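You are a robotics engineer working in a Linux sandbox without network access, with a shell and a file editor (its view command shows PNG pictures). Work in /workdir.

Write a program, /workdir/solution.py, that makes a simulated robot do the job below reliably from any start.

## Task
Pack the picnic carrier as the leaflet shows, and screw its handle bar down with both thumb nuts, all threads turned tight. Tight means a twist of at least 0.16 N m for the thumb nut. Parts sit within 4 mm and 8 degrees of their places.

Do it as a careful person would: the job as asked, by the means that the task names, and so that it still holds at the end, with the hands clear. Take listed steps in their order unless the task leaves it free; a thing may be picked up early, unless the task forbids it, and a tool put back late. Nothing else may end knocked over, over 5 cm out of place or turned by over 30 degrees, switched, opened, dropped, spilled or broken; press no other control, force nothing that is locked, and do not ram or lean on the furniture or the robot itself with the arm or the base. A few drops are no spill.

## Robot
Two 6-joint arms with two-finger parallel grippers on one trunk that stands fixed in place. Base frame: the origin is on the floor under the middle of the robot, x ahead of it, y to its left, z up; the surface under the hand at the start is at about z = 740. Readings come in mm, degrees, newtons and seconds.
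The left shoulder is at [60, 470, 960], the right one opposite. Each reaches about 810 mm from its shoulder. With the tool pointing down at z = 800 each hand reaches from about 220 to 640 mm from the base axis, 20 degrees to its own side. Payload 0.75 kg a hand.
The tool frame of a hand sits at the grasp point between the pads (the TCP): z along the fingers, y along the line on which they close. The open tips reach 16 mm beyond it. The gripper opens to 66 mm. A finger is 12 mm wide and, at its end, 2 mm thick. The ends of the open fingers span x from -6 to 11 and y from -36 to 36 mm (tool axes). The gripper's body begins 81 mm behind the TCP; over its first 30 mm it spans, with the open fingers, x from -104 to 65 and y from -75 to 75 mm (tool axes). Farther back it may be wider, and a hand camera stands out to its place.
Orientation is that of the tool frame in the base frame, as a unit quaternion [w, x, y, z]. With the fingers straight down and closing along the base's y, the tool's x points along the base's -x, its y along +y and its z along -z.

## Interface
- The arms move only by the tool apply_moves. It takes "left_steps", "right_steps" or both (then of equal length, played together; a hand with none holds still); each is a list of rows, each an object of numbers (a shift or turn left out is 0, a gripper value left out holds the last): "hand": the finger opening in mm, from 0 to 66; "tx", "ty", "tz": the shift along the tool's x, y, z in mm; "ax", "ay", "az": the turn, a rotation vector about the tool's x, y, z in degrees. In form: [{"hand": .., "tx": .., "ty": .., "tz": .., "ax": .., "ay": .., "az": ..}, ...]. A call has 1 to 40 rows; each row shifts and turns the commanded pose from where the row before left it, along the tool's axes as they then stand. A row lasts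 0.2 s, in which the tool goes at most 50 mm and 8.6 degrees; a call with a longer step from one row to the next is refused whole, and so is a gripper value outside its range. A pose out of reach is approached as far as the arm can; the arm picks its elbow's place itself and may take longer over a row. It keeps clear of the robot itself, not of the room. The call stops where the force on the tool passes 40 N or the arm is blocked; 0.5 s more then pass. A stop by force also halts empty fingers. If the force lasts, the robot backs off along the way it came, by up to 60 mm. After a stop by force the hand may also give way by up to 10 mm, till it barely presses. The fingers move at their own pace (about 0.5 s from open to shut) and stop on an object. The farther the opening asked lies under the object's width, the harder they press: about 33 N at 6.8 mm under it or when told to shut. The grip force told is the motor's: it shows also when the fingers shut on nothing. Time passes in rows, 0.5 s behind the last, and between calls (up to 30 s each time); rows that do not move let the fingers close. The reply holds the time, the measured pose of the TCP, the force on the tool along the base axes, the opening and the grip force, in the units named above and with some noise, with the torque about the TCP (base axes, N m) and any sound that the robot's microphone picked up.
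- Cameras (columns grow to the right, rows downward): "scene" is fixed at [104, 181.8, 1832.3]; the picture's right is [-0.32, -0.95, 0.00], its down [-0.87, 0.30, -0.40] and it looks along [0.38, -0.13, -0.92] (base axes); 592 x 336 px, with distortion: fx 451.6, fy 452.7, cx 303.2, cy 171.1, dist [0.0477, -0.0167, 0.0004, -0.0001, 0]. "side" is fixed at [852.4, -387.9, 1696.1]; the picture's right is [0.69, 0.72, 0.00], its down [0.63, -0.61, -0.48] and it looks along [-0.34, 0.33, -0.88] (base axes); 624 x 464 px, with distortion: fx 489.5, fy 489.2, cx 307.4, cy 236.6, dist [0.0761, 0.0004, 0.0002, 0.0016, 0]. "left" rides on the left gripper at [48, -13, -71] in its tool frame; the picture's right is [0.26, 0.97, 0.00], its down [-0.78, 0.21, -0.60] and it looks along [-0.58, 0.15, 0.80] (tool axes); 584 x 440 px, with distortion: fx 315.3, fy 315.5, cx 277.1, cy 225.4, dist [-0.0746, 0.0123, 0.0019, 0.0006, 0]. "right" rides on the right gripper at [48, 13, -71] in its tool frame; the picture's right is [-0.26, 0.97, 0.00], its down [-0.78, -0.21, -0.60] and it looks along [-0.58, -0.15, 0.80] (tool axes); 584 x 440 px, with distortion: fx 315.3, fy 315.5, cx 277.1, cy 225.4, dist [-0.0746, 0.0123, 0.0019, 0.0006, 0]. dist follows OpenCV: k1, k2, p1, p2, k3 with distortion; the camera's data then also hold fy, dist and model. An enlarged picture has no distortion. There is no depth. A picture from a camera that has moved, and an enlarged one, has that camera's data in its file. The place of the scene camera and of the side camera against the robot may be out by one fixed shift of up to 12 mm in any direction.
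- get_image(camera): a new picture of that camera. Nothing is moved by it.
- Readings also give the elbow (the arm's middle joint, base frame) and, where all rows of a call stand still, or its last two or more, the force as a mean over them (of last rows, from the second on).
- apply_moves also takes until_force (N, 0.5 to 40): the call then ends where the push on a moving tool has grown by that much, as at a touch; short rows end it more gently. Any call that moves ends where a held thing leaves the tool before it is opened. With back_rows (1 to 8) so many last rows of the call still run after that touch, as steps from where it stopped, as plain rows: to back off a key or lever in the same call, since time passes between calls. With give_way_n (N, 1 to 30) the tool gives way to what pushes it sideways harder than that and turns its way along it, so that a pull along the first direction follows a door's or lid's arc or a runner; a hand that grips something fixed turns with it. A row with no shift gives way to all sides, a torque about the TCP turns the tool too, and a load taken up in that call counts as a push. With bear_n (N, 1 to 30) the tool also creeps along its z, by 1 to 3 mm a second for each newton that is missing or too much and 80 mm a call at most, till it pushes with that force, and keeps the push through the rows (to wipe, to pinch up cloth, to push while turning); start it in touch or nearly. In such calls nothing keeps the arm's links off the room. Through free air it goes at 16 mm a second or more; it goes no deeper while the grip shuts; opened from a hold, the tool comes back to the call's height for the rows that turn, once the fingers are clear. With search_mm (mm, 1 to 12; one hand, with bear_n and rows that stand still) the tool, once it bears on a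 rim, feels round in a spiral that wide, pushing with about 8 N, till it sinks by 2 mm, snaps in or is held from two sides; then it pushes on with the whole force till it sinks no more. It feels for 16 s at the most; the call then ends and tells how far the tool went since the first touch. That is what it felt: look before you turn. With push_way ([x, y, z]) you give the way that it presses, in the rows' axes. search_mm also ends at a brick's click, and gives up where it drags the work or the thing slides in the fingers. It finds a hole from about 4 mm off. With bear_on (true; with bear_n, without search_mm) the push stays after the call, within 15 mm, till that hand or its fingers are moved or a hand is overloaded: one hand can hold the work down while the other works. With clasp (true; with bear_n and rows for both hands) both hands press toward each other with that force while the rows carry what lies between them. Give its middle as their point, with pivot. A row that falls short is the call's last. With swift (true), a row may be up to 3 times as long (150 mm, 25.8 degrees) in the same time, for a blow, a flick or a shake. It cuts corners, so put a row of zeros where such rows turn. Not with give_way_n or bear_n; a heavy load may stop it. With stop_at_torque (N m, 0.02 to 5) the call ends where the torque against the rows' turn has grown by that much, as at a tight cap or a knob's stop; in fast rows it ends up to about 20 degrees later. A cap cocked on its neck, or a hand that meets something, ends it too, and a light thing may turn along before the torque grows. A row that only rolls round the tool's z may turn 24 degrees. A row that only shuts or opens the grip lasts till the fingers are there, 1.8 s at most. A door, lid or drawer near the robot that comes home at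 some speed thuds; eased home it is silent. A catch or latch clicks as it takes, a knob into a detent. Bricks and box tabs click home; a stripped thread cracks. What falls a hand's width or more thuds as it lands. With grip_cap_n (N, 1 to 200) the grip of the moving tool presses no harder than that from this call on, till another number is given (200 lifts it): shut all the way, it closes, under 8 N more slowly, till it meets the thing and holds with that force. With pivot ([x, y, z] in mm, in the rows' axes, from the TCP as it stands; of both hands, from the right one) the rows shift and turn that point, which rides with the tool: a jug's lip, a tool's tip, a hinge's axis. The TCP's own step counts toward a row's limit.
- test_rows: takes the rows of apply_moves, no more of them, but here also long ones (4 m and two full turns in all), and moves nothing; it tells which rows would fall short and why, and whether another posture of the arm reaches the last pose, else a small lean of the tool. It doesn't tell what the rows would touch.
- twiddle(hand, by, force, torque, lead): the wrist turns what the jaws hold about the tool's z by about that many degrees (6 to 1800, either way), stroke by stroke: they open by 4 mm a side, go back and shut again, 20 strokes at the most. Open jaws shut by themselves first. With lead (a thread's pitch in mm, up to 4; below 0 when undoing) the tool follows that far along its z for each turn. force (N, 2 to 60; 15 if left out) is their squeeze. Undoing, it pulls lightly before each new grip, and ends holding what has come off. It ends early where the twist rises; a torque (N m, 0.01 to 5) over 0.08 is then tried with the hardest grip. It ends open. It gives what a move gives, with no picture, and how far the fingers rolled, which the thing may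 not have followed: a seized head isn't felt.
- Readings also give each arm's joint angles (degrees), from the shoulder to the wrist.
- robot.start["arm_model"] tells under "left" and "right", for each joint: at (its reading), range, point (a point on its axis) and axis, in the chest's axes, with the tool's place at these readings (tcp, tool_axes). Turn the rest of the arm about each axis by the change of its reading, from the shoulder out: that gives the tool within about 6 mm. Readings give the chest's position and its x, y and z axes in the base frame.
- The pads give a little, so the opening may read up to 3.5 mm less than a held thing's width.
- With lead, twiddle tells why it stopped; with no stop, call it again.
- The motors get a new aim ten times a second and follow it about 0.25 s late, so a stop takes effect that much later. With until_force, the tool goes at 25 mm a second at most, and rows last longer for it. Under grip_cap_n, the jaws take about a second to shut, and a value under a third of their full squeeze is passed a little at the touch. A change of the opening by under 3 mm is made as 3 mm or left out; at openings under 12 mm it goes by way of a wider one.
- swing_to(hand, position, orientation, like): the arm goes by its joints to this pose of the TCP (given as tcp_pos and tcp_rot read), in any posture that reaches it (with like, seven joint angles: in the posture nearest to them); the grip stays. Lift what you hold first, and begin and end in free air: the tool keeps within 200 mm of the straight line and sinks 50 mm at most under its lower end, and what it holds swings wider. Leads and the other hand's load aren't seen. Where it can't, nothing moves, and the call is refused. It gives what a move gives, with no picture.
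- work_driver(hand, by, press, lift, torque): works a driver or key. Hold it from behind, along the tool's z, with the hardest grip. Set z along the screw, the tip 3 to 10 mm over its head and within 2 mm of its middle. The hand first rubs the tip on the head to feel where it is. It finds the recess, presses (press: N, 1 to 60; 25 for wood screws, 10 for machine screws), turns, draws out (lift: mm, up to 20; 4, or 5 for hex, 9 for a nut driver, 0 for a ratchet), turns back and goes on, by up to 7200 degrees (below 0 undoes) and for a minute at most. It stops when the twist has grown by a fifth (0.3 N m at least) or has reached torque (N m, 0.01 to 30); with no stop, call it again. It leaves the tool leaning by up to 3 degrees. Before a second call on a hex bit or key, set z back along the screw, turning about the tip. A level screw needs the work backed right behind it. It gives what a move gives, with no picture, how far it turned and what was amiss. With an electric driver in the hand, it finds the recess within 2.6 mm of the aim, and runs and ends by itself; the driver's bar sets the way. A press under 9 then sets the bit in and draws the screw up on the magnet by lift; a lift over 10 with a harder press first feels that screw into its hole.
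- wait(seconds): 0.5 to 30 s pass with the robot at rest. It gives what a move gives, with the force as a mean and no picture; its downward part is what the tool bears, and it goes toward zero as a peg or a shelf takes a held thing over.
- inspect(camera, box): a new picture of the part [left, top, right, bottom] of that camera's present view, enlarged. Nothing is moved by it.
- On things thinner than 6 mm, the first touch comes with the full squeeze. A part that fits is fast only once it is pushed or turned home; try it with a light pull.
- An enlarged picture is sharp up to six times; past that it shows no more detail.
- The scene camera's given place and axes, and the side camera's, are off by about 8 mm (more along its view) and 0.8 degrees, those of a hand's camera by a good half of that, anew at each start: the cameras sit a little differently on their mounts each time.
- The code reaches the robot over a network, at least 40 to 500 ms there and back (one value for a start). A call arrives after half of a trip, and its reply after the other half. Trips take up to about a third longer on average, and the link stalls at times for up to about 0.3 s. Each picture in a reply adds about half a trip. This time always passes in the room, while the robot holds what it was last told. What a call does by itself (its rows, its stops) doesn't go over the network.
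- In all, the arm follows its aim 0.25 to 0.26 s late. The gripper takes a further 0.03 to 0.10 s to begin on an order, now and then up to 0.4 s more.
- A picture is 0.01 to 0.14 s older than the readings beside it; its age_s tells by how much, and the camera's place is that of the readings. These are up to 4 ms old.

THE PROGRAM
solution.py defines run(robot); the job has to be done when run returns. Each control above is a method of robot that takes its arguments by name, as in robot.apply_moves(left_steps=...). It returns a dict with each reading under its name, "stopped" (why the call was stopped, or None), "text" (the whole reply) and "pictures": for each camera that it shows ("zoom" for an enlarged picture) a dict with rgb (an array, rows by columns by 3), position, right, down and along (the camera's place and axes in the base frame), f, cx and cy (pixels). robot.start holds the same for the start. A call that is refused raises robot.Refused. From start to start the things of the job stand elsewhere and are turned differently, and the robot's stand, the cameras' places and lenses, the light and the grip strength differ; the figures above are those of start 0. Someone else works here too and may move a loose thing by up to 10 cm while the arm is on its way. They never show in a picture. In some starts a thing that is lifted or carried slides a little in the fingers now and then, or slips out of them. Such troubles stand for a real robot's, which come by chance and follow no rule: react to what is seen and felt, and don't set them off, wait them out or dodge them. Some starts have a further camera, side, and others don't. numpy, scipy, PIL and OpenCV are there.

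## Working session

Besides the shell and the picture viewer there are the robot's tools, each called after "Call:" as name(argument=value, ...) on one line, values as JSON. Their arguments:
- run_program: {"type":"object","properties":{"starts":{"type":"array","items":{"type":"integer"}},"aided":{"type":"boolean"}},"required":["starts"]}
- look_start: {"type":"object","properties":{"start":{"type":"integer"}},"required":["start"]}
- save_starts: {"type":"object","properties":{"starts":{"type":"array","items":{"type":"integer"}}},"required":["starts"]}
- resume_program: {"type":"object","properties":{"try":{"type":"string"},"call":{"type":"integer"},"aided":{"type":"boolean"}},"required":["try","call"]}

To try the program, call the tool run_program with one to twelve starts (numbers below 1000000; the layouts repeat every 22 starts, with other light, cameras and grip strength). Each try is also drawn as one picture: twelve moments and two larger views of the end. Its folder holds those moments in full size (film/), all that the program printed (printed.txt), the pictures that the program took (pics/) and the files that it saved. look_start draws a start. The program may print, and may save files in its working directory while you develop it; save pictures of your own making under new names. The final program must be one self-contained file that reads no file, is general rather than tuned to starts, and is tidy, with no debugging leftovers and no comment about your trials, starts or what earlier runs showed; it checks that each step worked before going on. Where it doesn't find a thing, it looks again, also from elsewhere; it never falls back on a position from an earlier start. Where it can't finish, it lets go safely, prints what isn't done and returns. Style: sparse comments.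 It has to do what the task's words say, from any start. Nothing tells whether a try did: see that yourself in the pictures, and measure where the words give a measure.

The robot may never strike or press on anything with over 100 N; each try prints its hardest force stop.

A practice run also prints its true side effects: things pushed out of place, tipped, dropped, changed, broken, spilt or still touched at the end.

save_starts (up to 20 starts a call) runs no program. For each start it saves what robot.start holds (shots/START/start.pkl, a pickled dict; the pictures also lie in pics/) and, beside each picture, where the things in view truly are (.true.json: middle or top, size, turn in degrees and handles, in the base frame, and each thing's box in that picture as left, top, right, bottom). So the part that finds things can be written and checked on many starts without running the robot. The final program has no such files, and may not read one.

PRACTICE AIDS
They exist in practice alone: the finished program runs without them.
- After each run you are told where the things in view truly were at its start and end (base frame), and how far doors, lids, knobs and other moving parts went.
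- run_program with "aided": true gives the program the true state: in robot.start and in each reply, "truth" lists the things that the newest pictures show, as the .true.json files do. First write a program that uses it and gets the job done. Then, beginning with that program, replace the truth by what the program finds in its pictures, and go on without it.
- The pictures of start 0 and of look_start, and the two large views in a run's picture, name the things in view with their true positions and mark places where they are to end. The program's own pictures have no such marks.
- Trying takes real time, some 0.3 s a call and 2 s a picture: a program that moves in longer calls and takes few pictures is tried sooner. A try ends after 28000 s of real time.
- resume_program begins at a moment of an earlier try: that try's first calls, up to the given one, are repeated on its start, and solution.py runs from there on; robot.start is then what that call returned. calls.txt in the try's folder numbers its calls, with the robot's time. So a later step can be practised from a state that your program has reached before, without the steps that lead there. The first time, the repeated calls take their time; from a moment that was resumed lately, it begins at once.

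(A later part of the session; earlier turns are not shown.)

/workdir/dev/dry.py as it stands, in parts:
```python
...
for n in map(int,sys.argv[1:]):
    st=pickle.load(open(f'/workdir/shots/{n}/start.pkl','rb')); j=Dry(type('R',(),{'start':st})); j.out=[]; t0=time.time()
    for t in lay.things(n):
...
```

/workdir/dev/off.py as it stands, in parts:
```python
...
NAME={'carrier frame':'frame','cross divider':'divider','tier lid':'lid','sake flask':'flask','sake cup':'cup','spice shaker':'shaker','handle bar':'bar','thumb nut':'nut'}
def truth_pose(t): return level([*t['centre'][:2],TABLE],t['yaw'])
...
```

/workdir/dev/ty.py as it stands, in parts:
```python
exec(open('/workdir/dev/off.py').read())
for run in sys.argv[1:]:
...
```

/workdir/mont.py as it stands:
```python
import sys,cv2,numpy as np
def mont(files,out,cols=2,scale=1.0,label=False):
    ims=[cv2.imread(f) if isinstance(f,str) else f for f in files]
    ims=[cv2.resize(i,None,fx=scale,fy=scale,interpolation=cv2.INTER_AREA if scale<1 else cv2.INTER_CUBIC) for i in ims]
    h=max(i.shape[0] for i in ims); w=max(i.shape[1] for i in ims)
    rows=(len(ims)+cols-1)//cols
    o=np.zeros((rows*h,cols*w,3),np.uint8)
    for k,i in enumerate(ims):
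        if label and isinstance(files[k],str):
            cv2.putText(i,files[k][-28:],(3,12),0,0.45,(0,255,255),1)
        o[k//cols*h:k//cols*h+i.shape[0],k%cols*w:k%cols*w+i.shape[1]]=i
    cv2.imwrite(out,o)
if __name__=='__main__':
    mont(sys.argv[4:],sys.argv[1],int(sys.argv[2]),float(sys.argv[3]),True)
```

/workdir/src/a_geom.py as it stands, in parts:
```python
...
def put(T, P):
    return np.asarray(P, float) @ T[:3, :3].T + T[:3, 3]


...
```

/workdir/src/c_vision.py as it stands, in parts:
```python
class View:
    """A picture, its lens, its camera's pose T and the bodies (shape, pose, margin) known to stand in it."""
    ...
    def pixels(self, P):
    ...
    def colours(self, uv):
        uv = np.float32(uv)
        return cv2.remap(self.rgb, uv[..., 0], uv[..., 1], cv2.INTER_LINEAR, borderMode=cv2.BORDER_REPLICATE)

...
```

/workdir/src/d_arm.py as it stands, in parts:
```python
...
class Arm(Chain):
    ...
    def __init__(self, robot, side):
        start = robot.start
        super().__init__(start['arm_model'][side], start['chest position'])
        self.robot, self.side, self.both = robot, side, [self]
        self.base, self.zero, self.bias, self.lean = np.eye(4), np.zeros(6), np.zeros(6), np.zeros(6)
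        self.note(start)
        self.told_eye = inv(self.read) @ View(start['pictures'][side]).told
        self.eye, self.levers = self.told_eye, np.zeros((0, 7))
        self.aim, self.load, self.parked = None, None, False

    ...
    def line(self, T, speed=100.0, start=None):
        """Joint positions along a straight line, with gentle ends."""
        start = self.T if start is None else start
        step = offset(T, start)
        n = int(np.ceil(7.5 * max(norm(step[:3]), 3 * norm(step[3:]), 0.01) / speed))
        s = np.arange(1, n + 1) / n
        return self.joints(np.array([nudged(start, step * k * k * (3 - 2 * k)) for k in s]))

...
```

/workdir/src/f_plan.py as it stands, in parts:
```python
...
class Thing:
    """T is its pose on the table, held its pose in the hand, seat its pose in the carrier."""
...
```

Call:
run_program(starts=[8,9,10,11,12,13,14,15], aided=true)

```text
start 8: the program ran to its end; ended at 1208 s after 705 calls; force stops 0; side effects: none; picture: runs/031_start8/film.png
truly, at the start (base frame, mm): carrier frame middle [446.0, 41.0, 836.0], turned 89.0 degrees; green tier middle [667.0, 529.0, 763.0], turned -108.0 degrees; white tier middle [450.0, 500.0, 763.0], turned -103.0 degrees; pink tier middle [579.0, 289.0, 763.0], turned 146.0 degrees; cross divider middle [323.0, -161.0, 755.0], turned 80.0 degrees; tier lid middle [362.0, 341.0, 754.0], turned -76.0 degrees; sake flask middle [725.0, -229.0, 798.0], turned -57.0 degrees; sake cup middle [325.0, 169.0, 754.0], turned 38.0 degrees; sake flask middle [594.0, -213.0, 798.0], turned -74.0 degrees; sake cup middle [474.0, -181.0, 754.0], turned -41.0 degrees; spice shaker middle [560.0, -116.0, 780.0], turned 132.0 degrees; handle bar middle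 [473.0, -379.0, 765.0], turned 70.0 degrees; thumb nut middle [584.0, -34.0, 748.0], turned 72.0 degrees; thumb nut middle [308.0, -57.0, 748.0], turned 35.0 degrees
truly, at the end (base frame, mm): carrier frame middle [336.0, -22.0, 836.0], turned -93.0 degrees; green tier middle [339.0, 25.0, 778.0], turned -3.0 degrees; white tier middle [340.0, 24.0, 820.0], turned -3.0 degrees; pink tier middle [340.0, 24.0, 862.0], turned 177.0 degrees; cross divider middle [338.0, 24.0, 778.0], turned 177.0 degrees; tier lid middle [341.0, 24.0, 895.0], turned -93.0 degrees; sake flask middle [300.0, -66.0, 812.0], turned 0.0 degrees; sake cup middle [302.0, -67.0, 864.0], turned 66.0 degrees; sake flask middle [366.0, -70.0, 812.0], turned 180.0 degrees; sake cup middle [366.0, -70.0, 864.0], turned -87.0 degrees; spice shaker middle [330.0, -113.0, 794.0], turned 21.0 degrees; handle bar middle [336.0, -23.0, 938.0], turned 86.0 degrees; thumb nut middle [343.0, 97.0, 931.0], turned -58.0 degrees; thumb nut middle [329.0, -140.0, 931.0], turned -28.0 degrees
FINISHED real 799
END []

start 9: the program ran to its end; ended at 1335 s after 809 calls; force stops 1, the hardest at 40 N; side effects: none; picture: runs/031_start9/film.png
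truly, at the start (base frame, mm): carrier frame middle [468.0, 184.0, 836.0], turned -178.0 degrees; green tier middle [661.0, 520.0, 763.0], turned 0.0 degrees; white tier middle [418.0, 502.0, 763.0], turned -137.0 degrees; pink tier middle [612.0, 355.0, 763.0], turned 9.0 degrees; cross divider middle [440.0, -86.0, 755.0], turned -128.0 degrees; tier lid middle [427.0, 333.0, 754.0], turned -87.0 degrees; sake flask middle [353.0, 31.0, 798.0], turned -128.0 degrees; sake cup middle [583.0, -11.0, 754.0], turned 52.0 degrees; sake flask middle [566.0, -168.0, 798.0], turned -95.0 degrees; sake cup middle [384.0, -291.0, 754.0], turned -80.0 degrees; spice shaker middle [487.0, 41.0, 780.0], turned 90.0 degrees; handle bar middle [576.0, -303.0, 765.0], turned -158.0 degrees; thumb nut middle [636.0, 92.0, 748.0], turned 79.0 degrees; thumb nut middle [629.0, -138.0, 748.0], turned -77.0 degrees; leaflet middle [817.0, 164.0, 873.0], turned -91.0 degrees
truly, at the end (base frame, mm): carrier frame middle [321.0, -45.0, 836.0], turned -84.0 degrees; green tier middle [318.0, 1.0, 777.0], turned 96.0 degrees; white tier middle [315.0, 3.0, 819.0], turned -174.0 degrees; pink tier middle [313.0, 4.0, 861.0], turned 6.0 degrees; tier lid middle [309.0, 12.0, 897.0], turned 97.0 degrees; sake flask middle [605.0, -450.0, 798.0], turned 172.0 degrees; sake cup middle [583.0, -11.0, 754.0], turned 52.0 degrees; sake flask middle [566.0, -168.0, 798.0], turned -95.0 degrees; sake cup middle [384.0, -291.0, 754.0], turned -80.0 degrees; spice shaker middle [450.0, 55.0, 754.0], turned -121.0 degrees; handle bar middle [576.0, -303.0, 765.0], turned -158.0 degrees; thumb nut middle [636.0, 92.0, 748.0], turned 79.0 degrees; thumb nut middle [629.0, -138.0, 748.0], turned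 -77.0 degrees
Trouble('the shaker is nowhere to be seen')
END ['shaker', 'flask', 'flask', 'cup', 'cup', 'bar', 'nut', 'nut']

start 10: the program ran to its end; ended at 1511 s after 859 calls; force stops 0; side effects: none; picture: runs/031_start10/film.png
truly, at the start (base frame, mm): carrier frame middle [431.0, 75.0, 836.0], turned 151.0 degrees; green tier middle [642.0, 474.0, 763.0], turned 104.0 degrees; white tier middle [390.0, 535.0, 763.0], turned -99.0 degrees; pink tier middle [614.0, 319.0, 763.0], turned -72.0 degrees; cross divider middle [516.0, -206.0, 755.0], turned 3.0 degrees; tier lid middle [383.0, 288.0, 754.0], turned -115.0 degrees; sake flask middle [427.0, -415.0, 798.0], turned 8.0 degrees; sake cup middle [397.0, -105.0, 754.0], turned 99.0 degrees; sake flask middle [292.0, -283.0, 798.0], turned -172.0 degrees; sake cup middle [636.0, 160.0, 754.0], turned -125.0 degrees; spice shaker middle [618.0, -105.0, 780.0], turned -149.0 degrees; handle bar middle [477.0, -350.0, 765.0], turned 0.0 degrees; thumb nut middle [616.0, -241.0, 748.0], turned 143.0 degrees; thumb nut middle [321.0, -213.0, 748.0], turned 111.0 degrees
truly, at the end (base frame, mm): carrier frame middle [331.0, -21.0, 836.0], turned 89.0 degrees; green tier middle [331.0, -69.0, 778.0], turned -1.0 degrees; white tier middle [331.0, -69.0, 820.0], turned 89.0 degrees; pink tier middle [330.0, -69.0, 862.0], turned -91.0 degrees; cross divider middle [331.0, -70.0, 778.0], turned 89.0 degrees; tier lid middle [330.0, -69.0, 895.0], turned -91.0 degrees; sake flask middle [299.0, 25.0, 812.0], turned 173.0 degrees; sake cup middle [299.0, 24.0, 864.0], turned -169.0 degrees; sake flask middle [365.0, 25.0, 812.0], turned -128.0 degrees; sake cup middle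 [365.0, 24.0, 864.0], turned 160.0 degrees; spice shaker middle [333.0, 70.0, 794.0], turned -105.0 degrees; handle bar middle [332.0, -22.0, 938.0], turned 89.0 degrees; thumb nut middle [333.0, 98.0, 931.0], turned -9.0 degrees; thumb nut middle [329.0, -140.0, 931.0], turned -18.0 degrees
FINISHED real 936
END []

start 11: the program ran to its end; ended at 1111 s after 776 calls; force stops 0; side effects: picnic lid is still touched; picture: runs/031_start11/film.png
truly, at the start (base frame, mm): carrier frame middle [478.0, 9.0, 836.0], turned -92.0 degrees; green tier middle [635.0, 430.0, 763.0], turned 167.0 degrees; white tier middle [464.0, 518.0, 763.0], turned -1.0 degrees; pink tier middle [567.0, 269.0, 763.0], turned -97.0 degrees; cross divider middle [329.0, -73.0, 755.0], turned -10.0 degrees; tier lid middle [363.0, 319.0, 754.0], turned 144.0 degrees; sake flask middle [542.0, -252.0, 798.0], turned -93.0 degrees; sake cup middle [363.0, 106.0, 754.0], turned 4.0 degrees; sake flask middle [649.0, -250.0, 798.0], turned -67.0 degrees; sake cup middle [698.0, -429.0, 754.0], turned -118.0 degrees; spice shaker middle [614.0, -122.0, 780.0], turned 71.0 degrees; handle bar middle [443.0, -356.0, 765.0], turned -22.0 degrees; thumb nut middle [368.0, -171.0, 748.0], turned 162.0 degrees; thumb nut middle [301.0, -234.0, 748.0], turned -177.0 degrees
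truly, at the end (base frame, mm): carrier frame middle [339.0, 24.0, 836.0], turned -88.0 degrees; green tier middle [338.0, 71.0, 778.0], turned -89.0 degrees; white tier middle [338.0, 71.0, 820.0], turned -89.0 degrees; pink tier middle [338.0, 72.0, 862.0], turned -90.0 degrees; tier lid middle [379.0, 59.0, 905.0], turned -11.0 degrees; sake flask middle [542.0, -252.0, 798.0], turned -93.0 degrees; sake cup middle [305.0, 508.0, 754.0], turned 77.0 degrees; sake flask middle [649.0, -250.0, 798.0], turned -67.0 degrees; sake cup middle [698.0, -429.0, 754.0], turned -118.0 degrees; spice shaker middle [614.0, -122.0, 780.0], turned 71.0 degrees; handle bar middle [443.0, -356.0, 765.0], turned -22.0 degrees; thumb nut middle [368.0, -171.0, 748.0], turned 162.0 degrees; thumb nut middle [301.0, -234.0, 748.0], turned -177.0 degrees; leaflet middle [764.0, 109.0, 873.0], turned -89.0 degrees
Trouble('the lid does not go in')
END ['lid', 'shaker', 'flask', 'flask', 'cup', 'cup', 'bar', 'nut', 'nut']

start 12: the program ran to its end; ended at 350 s after 201 calls; force stops 0; side effects: picnic cross on the floor; picture: runs/031_start12/film.png
truly, at the start (base frame, mm): carrier frame middle [428.0, 207.0, 836.0], turned 2.0 degrees; green tier middle [587.0, 584.0, 763.0], turned 6.0 degrees; white tier middle [374.0, 567.0, 763.0], turned -79.0 degrees; pink tier middle [586.0, 403.0, 763.0], turned -73.0 degrees; cross divider middle [416.0, -99.0, 755.0], turned -106.0 degrees; tier lid middle [388.0, 386.0, 754.0], turned 3.0 degrees; sake flask middle [576.0, -115.0, 798.0], turned -127.0 degrees; sake cup middle [414.0, 15.0, 754.0], turned 151.0 degrees; sake flask middle [296.0, -156.0, 798.0], turned -44.0 degrees; sake cup middle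 [578.0, -11.0, 754.0], turned 0.0 degrees; spice shaker middle [464.0, 77.0, 780.0], turned -78.0 degrees; handle bar middle [497.0, -313.0, 765.0], turned -175.0 degrees; thumb nut middle [380.0, -241.0, 748.0], turned 6.0 degrees; thumb nut middle [458.0, -219.0, 748.0], turned 77.0 degrees
truly, at the end (base frame, mm): carrier frame middle [428.0, 207.0, 836.0], turned 2.0 degrees; green tier middle [587.0, 584.0, 763.0], turned 6.0 degrees; white tier middle [374.0, 567.0, 763.0], turned -79.0 degrees; pink tier middle [586.0, 403.0, 763.0], turned -73.0 degrees; cross divider middle [482.0, -352.0, 15.0], turned 177.0 degrees; tier lid middle [388.0, 386.0, 754.0], turned 3.0 degrees; sake flask middle [576.0, -115.0, 798.0], turned -127.0 degrees; sake cup middle [601.0, -429.0, 754.0], turned 92.0 degrees; sake flask middle [296.0, -156.0, 798.0], turned -44.0 degrees; sake cup middle [578.0, -11.0, 754.0], turned 0.0 degrees; spice shaker middle [464.0, 77.0, 780.0], turned -78.0 degrees; handle bar middle [497.0, -313.0, 765.0], turned -175.0 degrees; thumb nut middle [380.0, -241.0, 748.0], turned 6.0 degrees; thumb nut middle [458.0, -219.0, 748.0], turned 77.0 degrees
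Trouble('the divider is nowhere to be seen')
END ['green tier', 'divider', 'white tier', 'pink tier', 'lid', 'shaker', 'flask', 'flask', 'cup', 'cup', 'bar', 'nut', 'nut']

start 13: the program ran to its end; ended at 690 s after 411 calls; force stops 0; side effects: none; picture: runs/031_start13/film.png
truly, at the start (base frame, mm): carrier frame middle [424.0, 7.0, 836.0], turned 175.0 degrees; green tier middle [629.0, 323.0, 763.0], turned 20.0 degrees; white tier middle [368.0, 376.0, 763.0], turned -53.0 degrees; pink tier middle [586.0, 170.0, 763.0], turned -90.0 degrees; cross divider middle [513.0, -167.0, 755.0], turned 57.0 degrees; tier lid middle [363.0, 205.0, 754.0], turned -126.0 degrees; sake flask middle [638.0, -140.0, 798.0], turned 40.0 degrees; sake cup middle [379.0, -167.0, 754.0], turned 140.0 degrees; sake flask middle [288.0, -214.0, 798.0], turned -35.0 degrees; sake cup middle [669.0, -364.0, 754.0], turned 42.0 degrees; spice shaker middle [349.0, -356.0, 780.0], turned -8.0 degrees; handle bar middle [481.0, -440.0, 765.0], turned 52.0 degrees; thumb nut middle [293.0, -108.0, 748.0], turned -50.0 degrees; thumb nut middle [395.0, -286.0, 748.0], turned -146.0 degrees
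truly, at the end (base frame, mm): carrier frame middle [332.0, 21.0, 836.0], turned -89.0 degrees; green tier middle [331.0, 67.0, 778.0], turned 91.0 degrees; white tier middle [332.0, 68.0, 820.0], turned -89.0 degrees; pink tier middle [332.0, 69.0, 862.0], turned 1.0 degrees; cross divider middle [331.0, 67.0, 778.0], turned 1.0 degrees; tier lid middle [332.0, 69.0, 895.0], turned -179.0 degrees; sake flask middle [300.0, -27.0, 812.0], turned -154.0 degrees; sake cup middle [365.0, -25.0, 864.0], turned -100.0 degrees; sake flask middle [366.0, -25.0, 812.0], turned 100.0 degrees; sake cup middle [301.0, -25.0, 864.0], turned 101.0 degrees; spice shaker middle [333.0, -70.0, 794.0], turned -143.0 degrees; handle bar middle [481.0, -440.0, 765.0], turned 52.0 degrees; thumb nut middle [611.0, -476.0, 748.0], turned -153.0 degrees; thumb nut middle [395.0, -286.0, 748.0], turned -146.0 degrees
Trouble('the bar stands elsewhere')
END ['bar', 'nut', 'nut']

start 14: the program ran to its end; ended at 1459 s after 883 calls; force stops 0; side effects: none; picture: runs/031_start14/film.png
truly, at the start (base frame, mm): carrier frame middle [488.0, -7.0, 836.0], turned -96.0 degrees; green tier middle [600.0, 402.0, 763.0], turned -63.0 degrees; white tier middle [399.0, 403.0, 763.0], turned 53.0 degrees; pink tier middle [512.0, 232.0, 763.0], turned 142.0 degrees; cross divider middle [318.0, -301.0, 755.0], turned -162.0 degrees; tier lid middle [359.0, 230.0, 754.0], turned 88.0 degrees; sake flask middle [362.0, 29.0, 798.0], turned -21.0 degrees; sake cup middle [516.0, -242.0, 754.0], turned 169.0 degrees; sake flask middle [452.0, -347.0, 798.0], turned 115.0 degrees; sake cup middle [644.0, -122.0, 754.0], turned -157.0 degrees; spice shaker middle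 [575.0, -373.0, 780.0], turned 172.0 degrees; handle bar middle [474.0, -443.0, 765.0], turned -2.0 degrees; thumb nut middle [659.0, -254.0, 748.0], turned -10.0 degrees; thumb nut middle [292.0, -58.0, 748.0], turned 156.0 degrees
truly, at the end (base frame, mm): carrier frame middle [389.0, -41.0, 836.0], turned -75.0 degrees; green tier middle [378.0, 4.0, 778.0], turned -75.0 degrees; white tier middle [377.0, 5.0, 820.0], turned -75.0 degrees; pink tier middle [378.0, 4.0, 862.0], turned 105.0 degrees; tier lid middle [378.0, 4.0, 895.0], turned 105.0 degrees; sake flask middle [369.0, -94.0, 812.0], turned 98.0 degrees; sake cup middle [432.0, -79.0, 864.0], turned -174.0 degrees; sake flask middle [432.0, -79.0, 812.0], turned 128.0 degrees; sake cup middle [370.0, -95.0, 864.0], turned -171.0 degrees; spice shaker middle [412.0, -130.0, 794.0], turned 97.0 degrees; handle bar middle [389.0, -41.0, 938.0], turned 105.0 degrees; thumb nut middle [360.0, 74.0, 931.0], turned 134.0 degrees; thumb nut middle [419.0, -156.0, 931.0], turned 68.0 degrees
FINISHED real 895
END []

start 15: the program ran to its end; ended at 1292 s after 677 calls; force stops 0; side effects: none; picture: runs/031_start15/film.png
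truly, at the start (base frame, mm): carrier frame middle [352.0, 39.0, 836.0], turned -90.0 degrees; green tier middle [623.0, 435.0, 763.0], turned 158.0 degrees; white tier middle [369.0, 450.0, 763.0], turned -79.0 degrees; pink tier middle [469.0, 261.0, 763.0], turned -106.0 degrees; cross divider middle [367.0, -155.0, 755.0], turned -90.0 degrees; tier lid middle [319.0, 268.0, 754.0], turned -90.0 degrees; sake flask middle [504.0, -82.0, 798.0], turned 88.0 degrees; sake cup middle [510.0, -199.0, 754.0], turned 10.0 degrees; sake flask middle [597.0, 140.0, 798.0], turned 125.0 degrees; sake cup middle [376.0, -267.0, 754.0], turned -105.0 degrees; spice shaker middle [481.0, 118.0, 780.0], turned 58.0 degrees; handle bar middle [409.0, -443.0, 765.0], turned 47.0 degrees; thumb nut middle [742.0, -277.0, 748.0], turned 45.0 degrees; thumb nut middle [622.0, -385.0, 748.0], turned -4.0 degrees
truly, at the end (base frame, mm): carrier frame middle [336.0, 42.0, 836.0], turned -91.0 degrees; green tier middle [336.0, 89.0, 778.0], turned -91.0 degrees; white tier middle [336.0, 88.0, 820.0], turned 180.0 degrees; pink tier middle [335.0, 88.0, 862.0], turned 179.0 degrees; tier lid middle [335.0, 88.0, 895.0], turned -90.0 degrees; sake flask middle [303.0, -5.0, 812.0], turned -92.0 degrees; sake cup middle [302.0, -5.0, 864.0], turned 58.0 degrees; sake flask middle [368.0, -5.0, 812.0], turned -175.0 degrees; sake cup middle [368.0, -5.0, 864.0], turned -31.0 degrees; spice shaker middle [335.0, -49.0, 794.0], turned 73.0 degrees; handle bar middle [335.0, 42.0, 938.0], turned 90.0 degrees; thumb nut middle [337.0, 161.0, 931.0], turned -1.0 degrees; thumb nut middle [335.0, -77.0, 931.0], turned -18.0 degrees
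FINISHED real 908
END []
```

```bash
cd /workdir; for s in 8 9 10 11 12 13 14 15; do echo == $s; grep -E 'AGAIN|STOP|REACH|askew|twists' runs/031_start$s/trace.txt | cut -c1-150; done; python3 dev/acc.py 031 | grep -E '==|tier|lid'
```

```text
== 8
123 AGAIN the fingers met something at the green tier
504 STOP right stopped in row 13 (right hand): the torque grew by the amount asked; the commanded pose is now the measured on
540   twists 0.15 [ 0.    0.25  0.24  0.27  0.25  0.36  0.24  0.26  0.24  0.32  0.21  0.19  0.22  0.27  0.18  0.23  0.18  0.11  0.2   0.13  0.13 -0.04
687 STOP left stopped in row 17 (left hand): the torque grew by the amount asked; the commanded pose is now the measured one
699   twists 0.12 [0.  0.3 0.3] 25.90 25.90
== 9
175 AGAIN the divider is not in the fingers
178 AGAIN the divider stands elsewhere
308 AGAIN the lid does not go in
396 AGAIN the lid does not go in
480 AGAIN the lid does not go in
557 AGAIN the lid does not go in
614 AGAIN the carrier is not where it was
676   askew 22.92 48.86 inf
676 AGAIN the shaker has slid too far in the fingers
696 STOP left stopped in row 17 (left hand): the force on the tool passed its limit at 40 N (the readings are from after the
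696 AGAIN the left arm did not get where it was sent
707 AGAIN the shaker is not where it was
758 AGAIN the shaker is nowhere to be seen
== 10
245 AGAIN the pink tier does not go in
686 STOP right stopped in row 15 (right hand): the torque grew by the amount asked; the commanded pose is now the measured on
711   twists 0.14 [0.   0.13 0.19 0.2  0.24 0.18 0.16 0.11 0.14 0.13 0.1  0.03 0.01 0.11 0.12 0.16 0.27 0.28] 25.80 25.20
740 AGAIN the fingers met something at the nut
842 STOP left stopped in row 17 (left hand): the torque grew by the amount asked; the commanded pose is now the measured one
853   twists 0.11 [0.   0.29 0.34] 25.20 25.20
== 11
298 AGAIN the lid does not go in
301 AGAIN the lid slipped from the hand
302 STOP left stopped (left hand): the held thing left the tool; the commanded pose is now the measured one
325 AGAIN the lid stands elsewhere
404 AGAIN the lid does not go in
494 AGAIN the lid does not go in
600 AGAIN the lid does not go in
686 AGAIN the lid does not go in
776 AGAIN the lid does not go in
== 12
107 AGAIN the divider is not where it was
154 AGAIN the divider is nowhere to be seen
== 13
53 AGAIN the lid is not in the fingers
56 AGAIN the lid stands elsewhere
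390 AGAIN the bar stands elsewhere
393 AGAIN the bar stands elsewhere
396 AGAIN the bar stands elsewhere
399 AGAIN the bar stands elsewhere
402 AGAIN the bar stands elsewhere
405 AGAIN the bar stands elsewhere
408 AGAIN the bar stands elsewhere
411 AGAIN the bar stands elsewhere
== 14
303 STOP right stopped in row 5 (right hand): the held thing left the tool; the commanded pose is now the measured one
303 AGAIN the flask slipped from the hand
418 STOP right stopped in row 11 (right hand): the held thing left the tool; the commanded pose is now the measured one
418 AGAIN the cup slipped from the hand
499   askew 12.51 0.00 0.060562249782900764
499 AGAIN the nut has slid too far in the fingers
586 STOP right stopped in row 16 (right hand): the torque grew by the amount asked; the commanded pose is now the measured on
597   twists 0.14 [0.   0.25 0.28] 25.90 26.00
617 AGAIN the nut is not where it was
670 AGAIN the nut is not where it was
721 AGAIN the nut is not where it was
770 AGAIN the nut is nowhere to be seen
862 STOP left stopped in row 16 (left hand): the torque grew by the amount asked; the commanded pose is now the measured one
877   twists 0.12 [0.   0.16 0.05 0.19 0.18 0.22 0.26 0.33] 25.80 25.40
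== 15
443 AGAIN the carrier is not where it was
444 REACH out of reach, approached as far as the arm can: row 1 (row 1: the arm can't take that pose from this posture; short by 0.0 mm and 3.0 degree
444 AGAIN the right arm did not get where it was sent
508 STOP right stopped in row 18 (right hand): the torque grew by the amount asked; the commanded pose is now the measured on
517   twists 0.15 [0.   0.34 0.37] 25.50 25.60
643 STOP left stopped in row 19 (left hand): the torque grew by the amount asked; the commanded pose is now the measured one
671   twists 0.17 [ 0.    0.18  0.19  0.15  0.12  0.1   0.17  0.1   0.1   0.13  0.09  0.17  0.05  0.05 -0.    0.16  0.22  0.25  0.3   0.33] 25.80 25.5
== 031_start10
green tier  true  -0.8  -0.8 | 1.2| yaw  -0.0 tilt 0 z 778.0   est   0.2   0.4
white tier  true  -0.8  -0.8 | 1.2| yaw  -0.0 tilt 0 z 820.0   est   0.6   0.0
pink tier   true  -0.9   0.2 | 0.9| yaw  -0.0 tilt 0 z 862.0   est  -0.1   0.8
lid         true  -0.9   0.2 | 0.9| yaw  -0.0 tilt 0 z 895.0   est   0.0   0.5
== 031_start11
green tier  true   0.1   0.6 | 0.7| yaw  -1.0 tilt 0 z 778.0   est   0.7   0.1
white tier  true   0.1   0.6 | 0.7| yaw  -1.0 tilt 0 z 820.0   est   0.4  -0.3
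pink tier   true  -0.9   0.7 | 1.1| yaw  -2.0 tilt 0 z 862.0   est   0.1  -0.0
lid         true  13.6  41.2 |43.4| yaw -13.0 tilt 0 z 905.0   est   0.0   0.0Traceback (most recent call last):
  File "/workdir/dev/acc.py", line 26, in <module>
    seat=min(dict(STEPS)[name],key=lambda s:norm(p[:2]-s[:2]))
             ~~~~~~~~~~~^^^^^^
KeyError: 'leaflet'
```

```bash
cd /workdir; grep -vE ' (calib|search) ' runs/031_start12/trace.txt | cut -c1-190 | head -70
```

```text
14 searched
24 calibrated left 5 [ 0.03 -0.06  0.01  2.93  2.72 -3.52] [ 3.2   1.08 -0.84] res [0.39 0.37 0.54 0.05 0.1  0.09]
35 calibrated right 5 [ 1.27  0.1  -0.88 -0.99 -0.89 -1.12] [ 0.09 -2.22 -0.34] res [0.26 0.22 0.21 0.07 0.11 0.11]
46 register scene 0.74 [  4.81 -12.64  17.31  -0.33   0.15  -1.13]
46 searched
56 register side 0.68 [ 6.19 -0.64  7.15 -0.26  0.15 -0.1 ]
56 searched
58 searched
60 searched
63 searched
66 searched
68 searched
70 searched
73 searched
75 searched
===== 75 surveyed real 175
75 station [423.34 213.92] 2.87 -> [335.  60.] -90.00
75 clear cup 5.41 [412.01  20.84] -> [ 607. -420.]
77 spot cup 0.50 0.73 [ 1.16 -0.    0.04 -0.   -0.    0.  ]
82 took cup right tilt 10.00 gap 40.20 [-0.74 -0.67 -0.36  0.   -0.16  0.19] q [53. 71. 39.  2. 62. -5.]
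84   held 0.66 236 [ 0.86 -0.05 -0.83  0.34 -0.17 -0.06] gap 40.20
86   down [ 0.9  -0.91  1.05  0.07 -0.06 -0.08]
91 spot cup 0.44 0.58 [ 0.27 -0.28  0.22  0.    0.   60.06]
91 clear divider 8.88 [415.03 -93.45] -> [ 487. -480.]
93 spot divider 0.68 0.76 [ 1.7   0.31  0.03  0.   -0.   -0.09]
98 took divider right tilt 0.00 gap 2.80 [ 0.36  0.42  0.02  0.21  0.04 -0.22] q [47. 56. 66.  1. 59. 65.]
100   held 0.61 73 [ 0.31 -0.16 -0.04  0.06  0.2  -0.2 ] gap 2.80
102   down [-0.19 -0.14 -0.15 -0.1   0.21 -0.2 ]
107 spot divider 0.02 0.05 [-3.63  5.31  0.    0.    0.   -0.31]
107 AGAIN the divider is not where it was
119 register scene 0.74 [-0.1  -0.09  0.54 -0.1   0.06 -0.04]
119 searched
129 register side 0.68 [-0.02  0.07  0.12  0.01  0.02  0.01]
129 searched
131 searched
133 searched
135 searched
137 searched
139 searched
141 searched
144 searched
146 searched
148 searched
150 searched
152 searched
154 searched
154 AGAIN the divider is nowhere to be seen
166 register scene 0.74 [-0.06 -0.03  0.24 -0.03  0.06 -0.01]
166 searched
176 register side 0.68 [ 0.06 -0.06 -0.08  0.01 -0.   -0.  ]
176 searched
178 searched
180 searched
182 searched
184 searched
186 searched
188 searched
191 searched
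193 searched
195 searched
197 searched
199 searched
201 searched
Traceback (most recent call last):
  File "solution.py", line 1929, in run
    JOB.append(job); job.run(); print('FINISHED', f'real {time.time() - T0:.0f}')
                     ~~~~~~~^^
  File "solution.py", line 1853, in run
    self.place_frame()
    ~~~~~~~~~~~~~~~~^^
```

```bash
cd /workdir; ls shots; ls runs/031_start12/pics | head; cd runs; python3 ../mont.py /tmp/m.png 3 0.9 031_start12/pics/000_scene.png 031_start9/pics/000_scene.png 031_start13/pics/000_scene.png 031_start12/pics/000_side.png 031_start9/pics/000_side.png 031_start13/pics/000_side.png; ls 031_start12/o*search*
```

```text
0
1
10
11
12
13
14
15
16
17
18
19
2
22
23
24
25
26
27
28
29
3
30
31
32
33
34
35
36
37
38
39
4
40
41
5
6
7
8
9
000_left.json
000_left.png
000_right.json
000_right.png
000_scene.json
000_scene.png
000_side.json
000_side.png
006_scene.json
006_scene.png
031_start12/o0014_1search.jpg
031_start12/o0046_3search.jpg
031_start12/o0056_5search.jpg
031_start12/o0058_6search.jpg
031_start12/o0060_7search.jpg
031_start12/o0063_8search.jpg
031_start12/o0066_9search.jpg
031_start12/o0068_0search.jpg
031_start12/o0070_1search.jpg
031_start12/o0073_2search.jpg
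031_start12/o0075_3search.jpg
031_start12/o0119_1search.jpg
031_start12/o0129_3search.jpg
031_start12/o0131_4search.jpg
031_start12/o0133_5search.jpg
031_start12/o0135_6search.jpg
031_start12/o0137_7search.jpg
031_start12/o0139_8search.jpg
031_start12/o0141_9search.jpg
031_start12/o0144_0search.jpg
031_start12/o0146_1search.jpg
031_start12/o0148_2search.jpg
031_start12/o0150_3search.jpg
031_start12/o0152_4search.jpg
031_start12/o0154_5search.jpg
031_start12/o0166_7search.jpg
031_start12/o0176_9search.jpg
031_start12/o0178_0search.jpg
031_start12/o0180_1search.jpg
031_start12/o0182_2search.jpg
031_start12/o0184_3search.jpg
031_start12/o0186_4search.jpg
031_start12/o0188_5search.jpg
031_start12/o0191_6search.jpg
031_start12/o0193_7search.jpg
031_start12/o0195_8search.jpg
031_start12/o0197_9search.jpg
031_start12/o0199_0search.jpg
031_start12/o0201_1search.jpg
```

View /tmp/m.png

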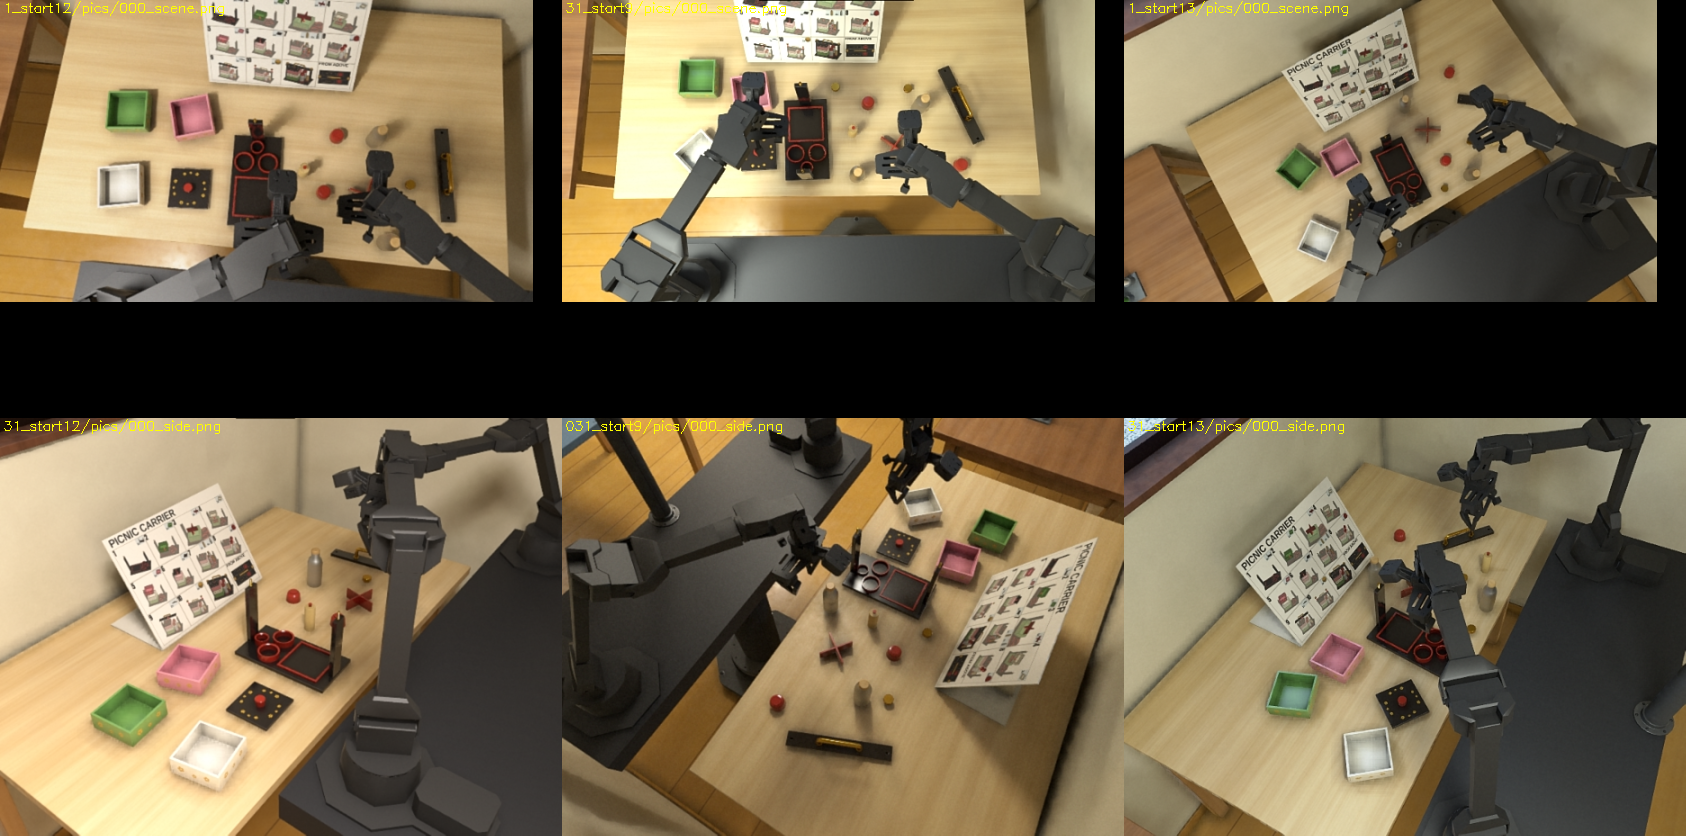

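```bash
cd /workdir; cat > dev/tz.py <<'E'
exec(open('/workdir/dev/off.py').read())
ims=[]
for n in list(range(20)):
    st=pickle.load(open(f'shots/{n}/start.pkl','rb')); v=View(st['pictures']['scene'])
    tr=json.load(open(glob.glob(f'shots/{n}/pics/*scene.true.json')[0])); tr=tr if isinstance(tr,list) else tr['things']
    xs,ys=np.arange(1000,150,-4.),np.arange(950,-800,-4.)
    P=np.dstack([*np.meshgrid(xs,ys,indexing='ij'),np.full((len(xs),len(ys)),740.)])
    im=v.colours(v.pixels(P))[...,::-1].astype(np.uint8).copy()
    f=lambda x,y:(int((950-y)/4),int((1000-x)/4))
    F=np.vstack([put(truth_pose(t),Thing(NAME.get(t['name'],t['name'])).footprint) for t in tr if t['name']!='leaflet'])
    for y in (F[:,1].min(),F[:,1].max()): cv2.line(im,f(150,y),f(1000,y),(255,0,0),1)
    cv2.line(im,f(262,950),f(262,-800),(0,0,255),1)
    cv2.putText(im,f'{n} {F[:,1].min():.0f} {F[:,1].max():.0f} x{F[:,0].min():.0f}',(3,14),0,.5,(255,255,0),1); ims.append(im)
mont(ims,'/tmp/m.png',4,1)
E
python3 dev/tz.py
```

```text
(no output)
```

View /tmp/m.png

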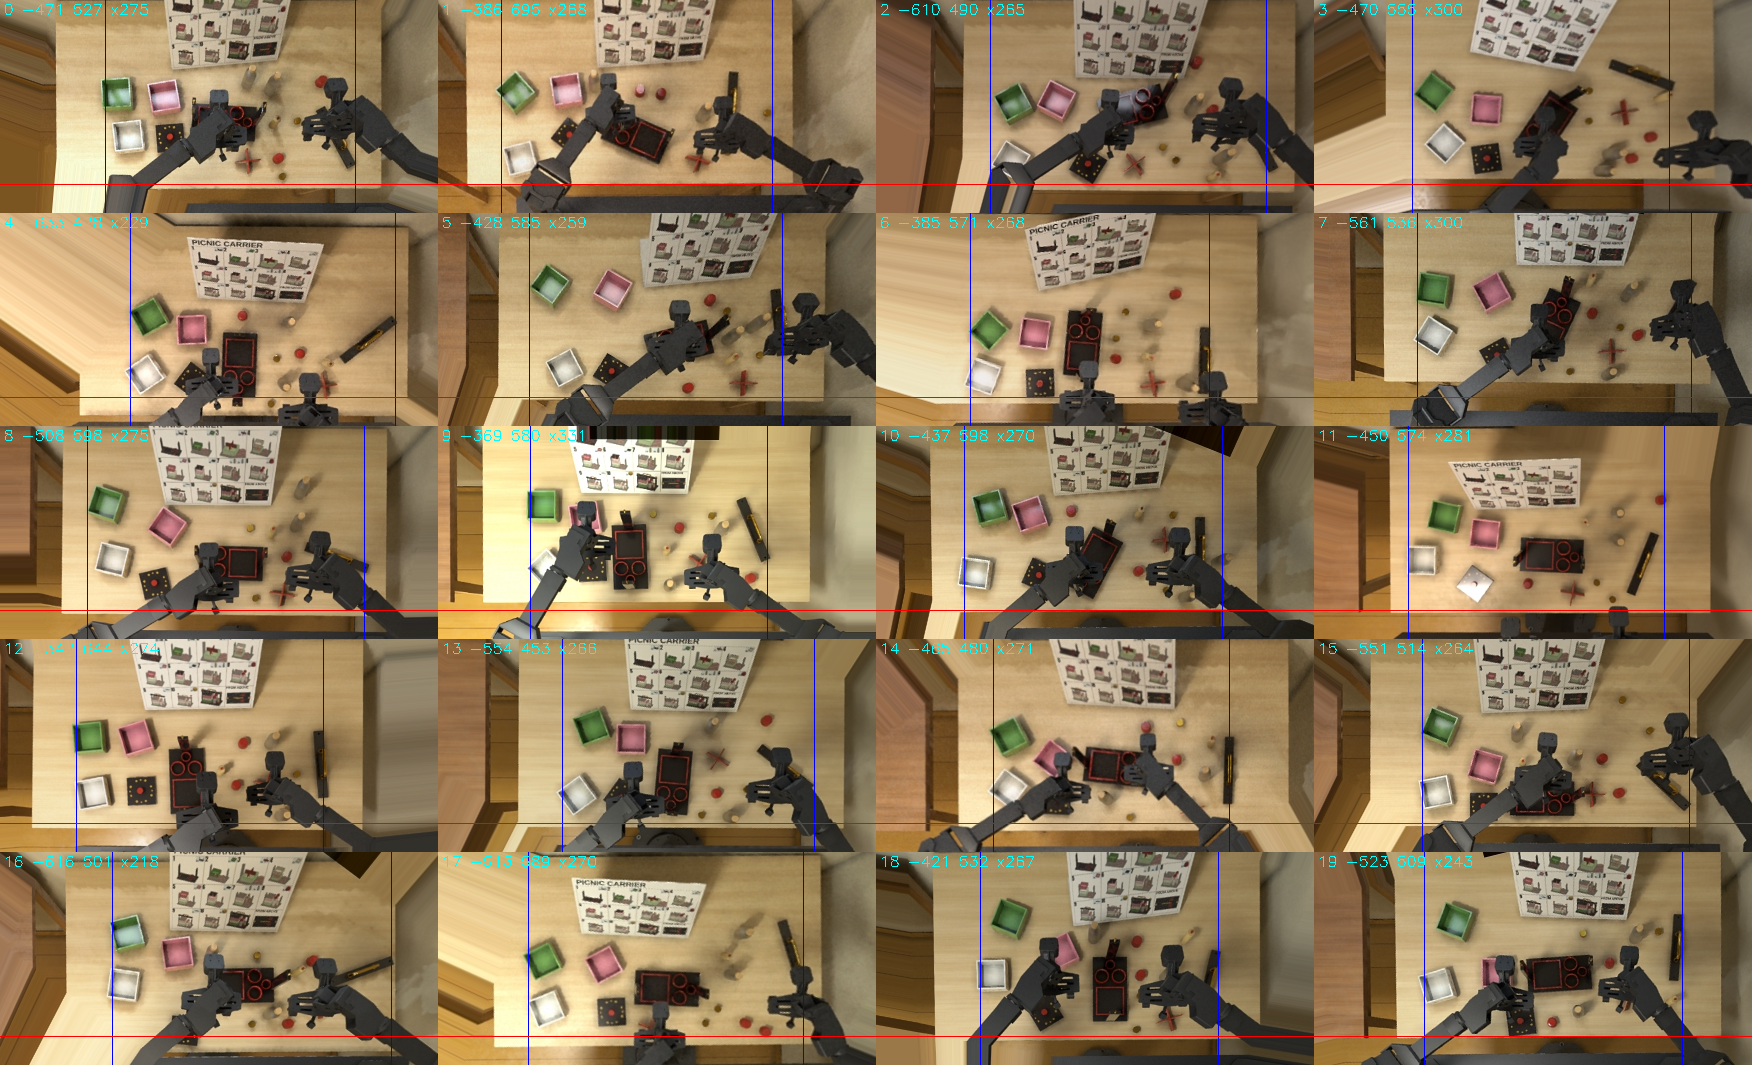

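```bash
cd /workdir && ls && wc -l src/* dev/* && ls runs | tail -20
```

```text
build.sh
dev
lay.py
mont.py
pics
runs
shots
solution.py
src
start0
   172 src/a_geom.py
   153 src/b_parts.py
   142 src/c_vision.py
   122 src/c_wfinder.py
   212 src/d_arm.py
   107 src/e_calib.py
   303 src/f_plan.py
   320 src/g_cell.py
   334 src/h_job.py
   167 dev/a_geom.py
    29 dev/acc.py
     8 dev/b1.py
   127 dev/bundle.py
    18 dev/c1.py
    38 dev/c2.py
    12 dev/c3.py
    18 dev/c4.py
    23 dev/dry.py
     5 dev/ed.py
     8 dev/f0.py
     4 dev/f1.py
    63 dev/f2.py
     8 dev/g1.py
    45 dev/g2.py
    31 dev/j1.py
    29 dev/k1.py
    13 dev/k2.py
    13 dev/k3.py
    34 dev/k4.py
    24 dev/k5.py
    25 dev/k6.py
    35 dev/labx.py
    11 dev/lg.py
    32 dev/m1.py
    17 dev/m2.py
    70 dev/main.py
    18 dev/mkstate.py
    27 dev/off.py
    16 dev/p1.py
    13 dev/p2.py
     9 dev/rec.py
    27 dev/rect.py
    51 dev/st016.pkl
     2 dev/state.py
    20 dev/t1.py
     9 dev/t2.py
    17 dev/tc.py
    19 dev/tg.py
    19 dev/tn.py
   127 dev/tools.py
    11 dev/tv.py
    21 dev/tw.py
    14 dev/tx.py
    16 dev/ty.py
    14 dev/tz.py
    23 dev/x1.py
    21 dev/x2.py
    32 dev/x3.py
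    19 dev/x4.py
    45 dev/xlib.py
    24 dev/y1.py
    27 dev/y2.py
    14 dev/y3.py
    13 dev/y4.py
    53 dev/y5.py
    16 dev/y6.py
    33 dev/y7.py
    19 dev/y8.py
    12 dev/y9.py
    11 dev/z1.py
  3584 total
027_start0
028_start1
028_start2
028_start3
028_start4
029_start4
030_start1
030_start2
030_start4
030_start5
030_start6
030_start7
031_start10
031_start11
031_start12
031_start13
031_start14
031_start15
031_start8
031_start9
```

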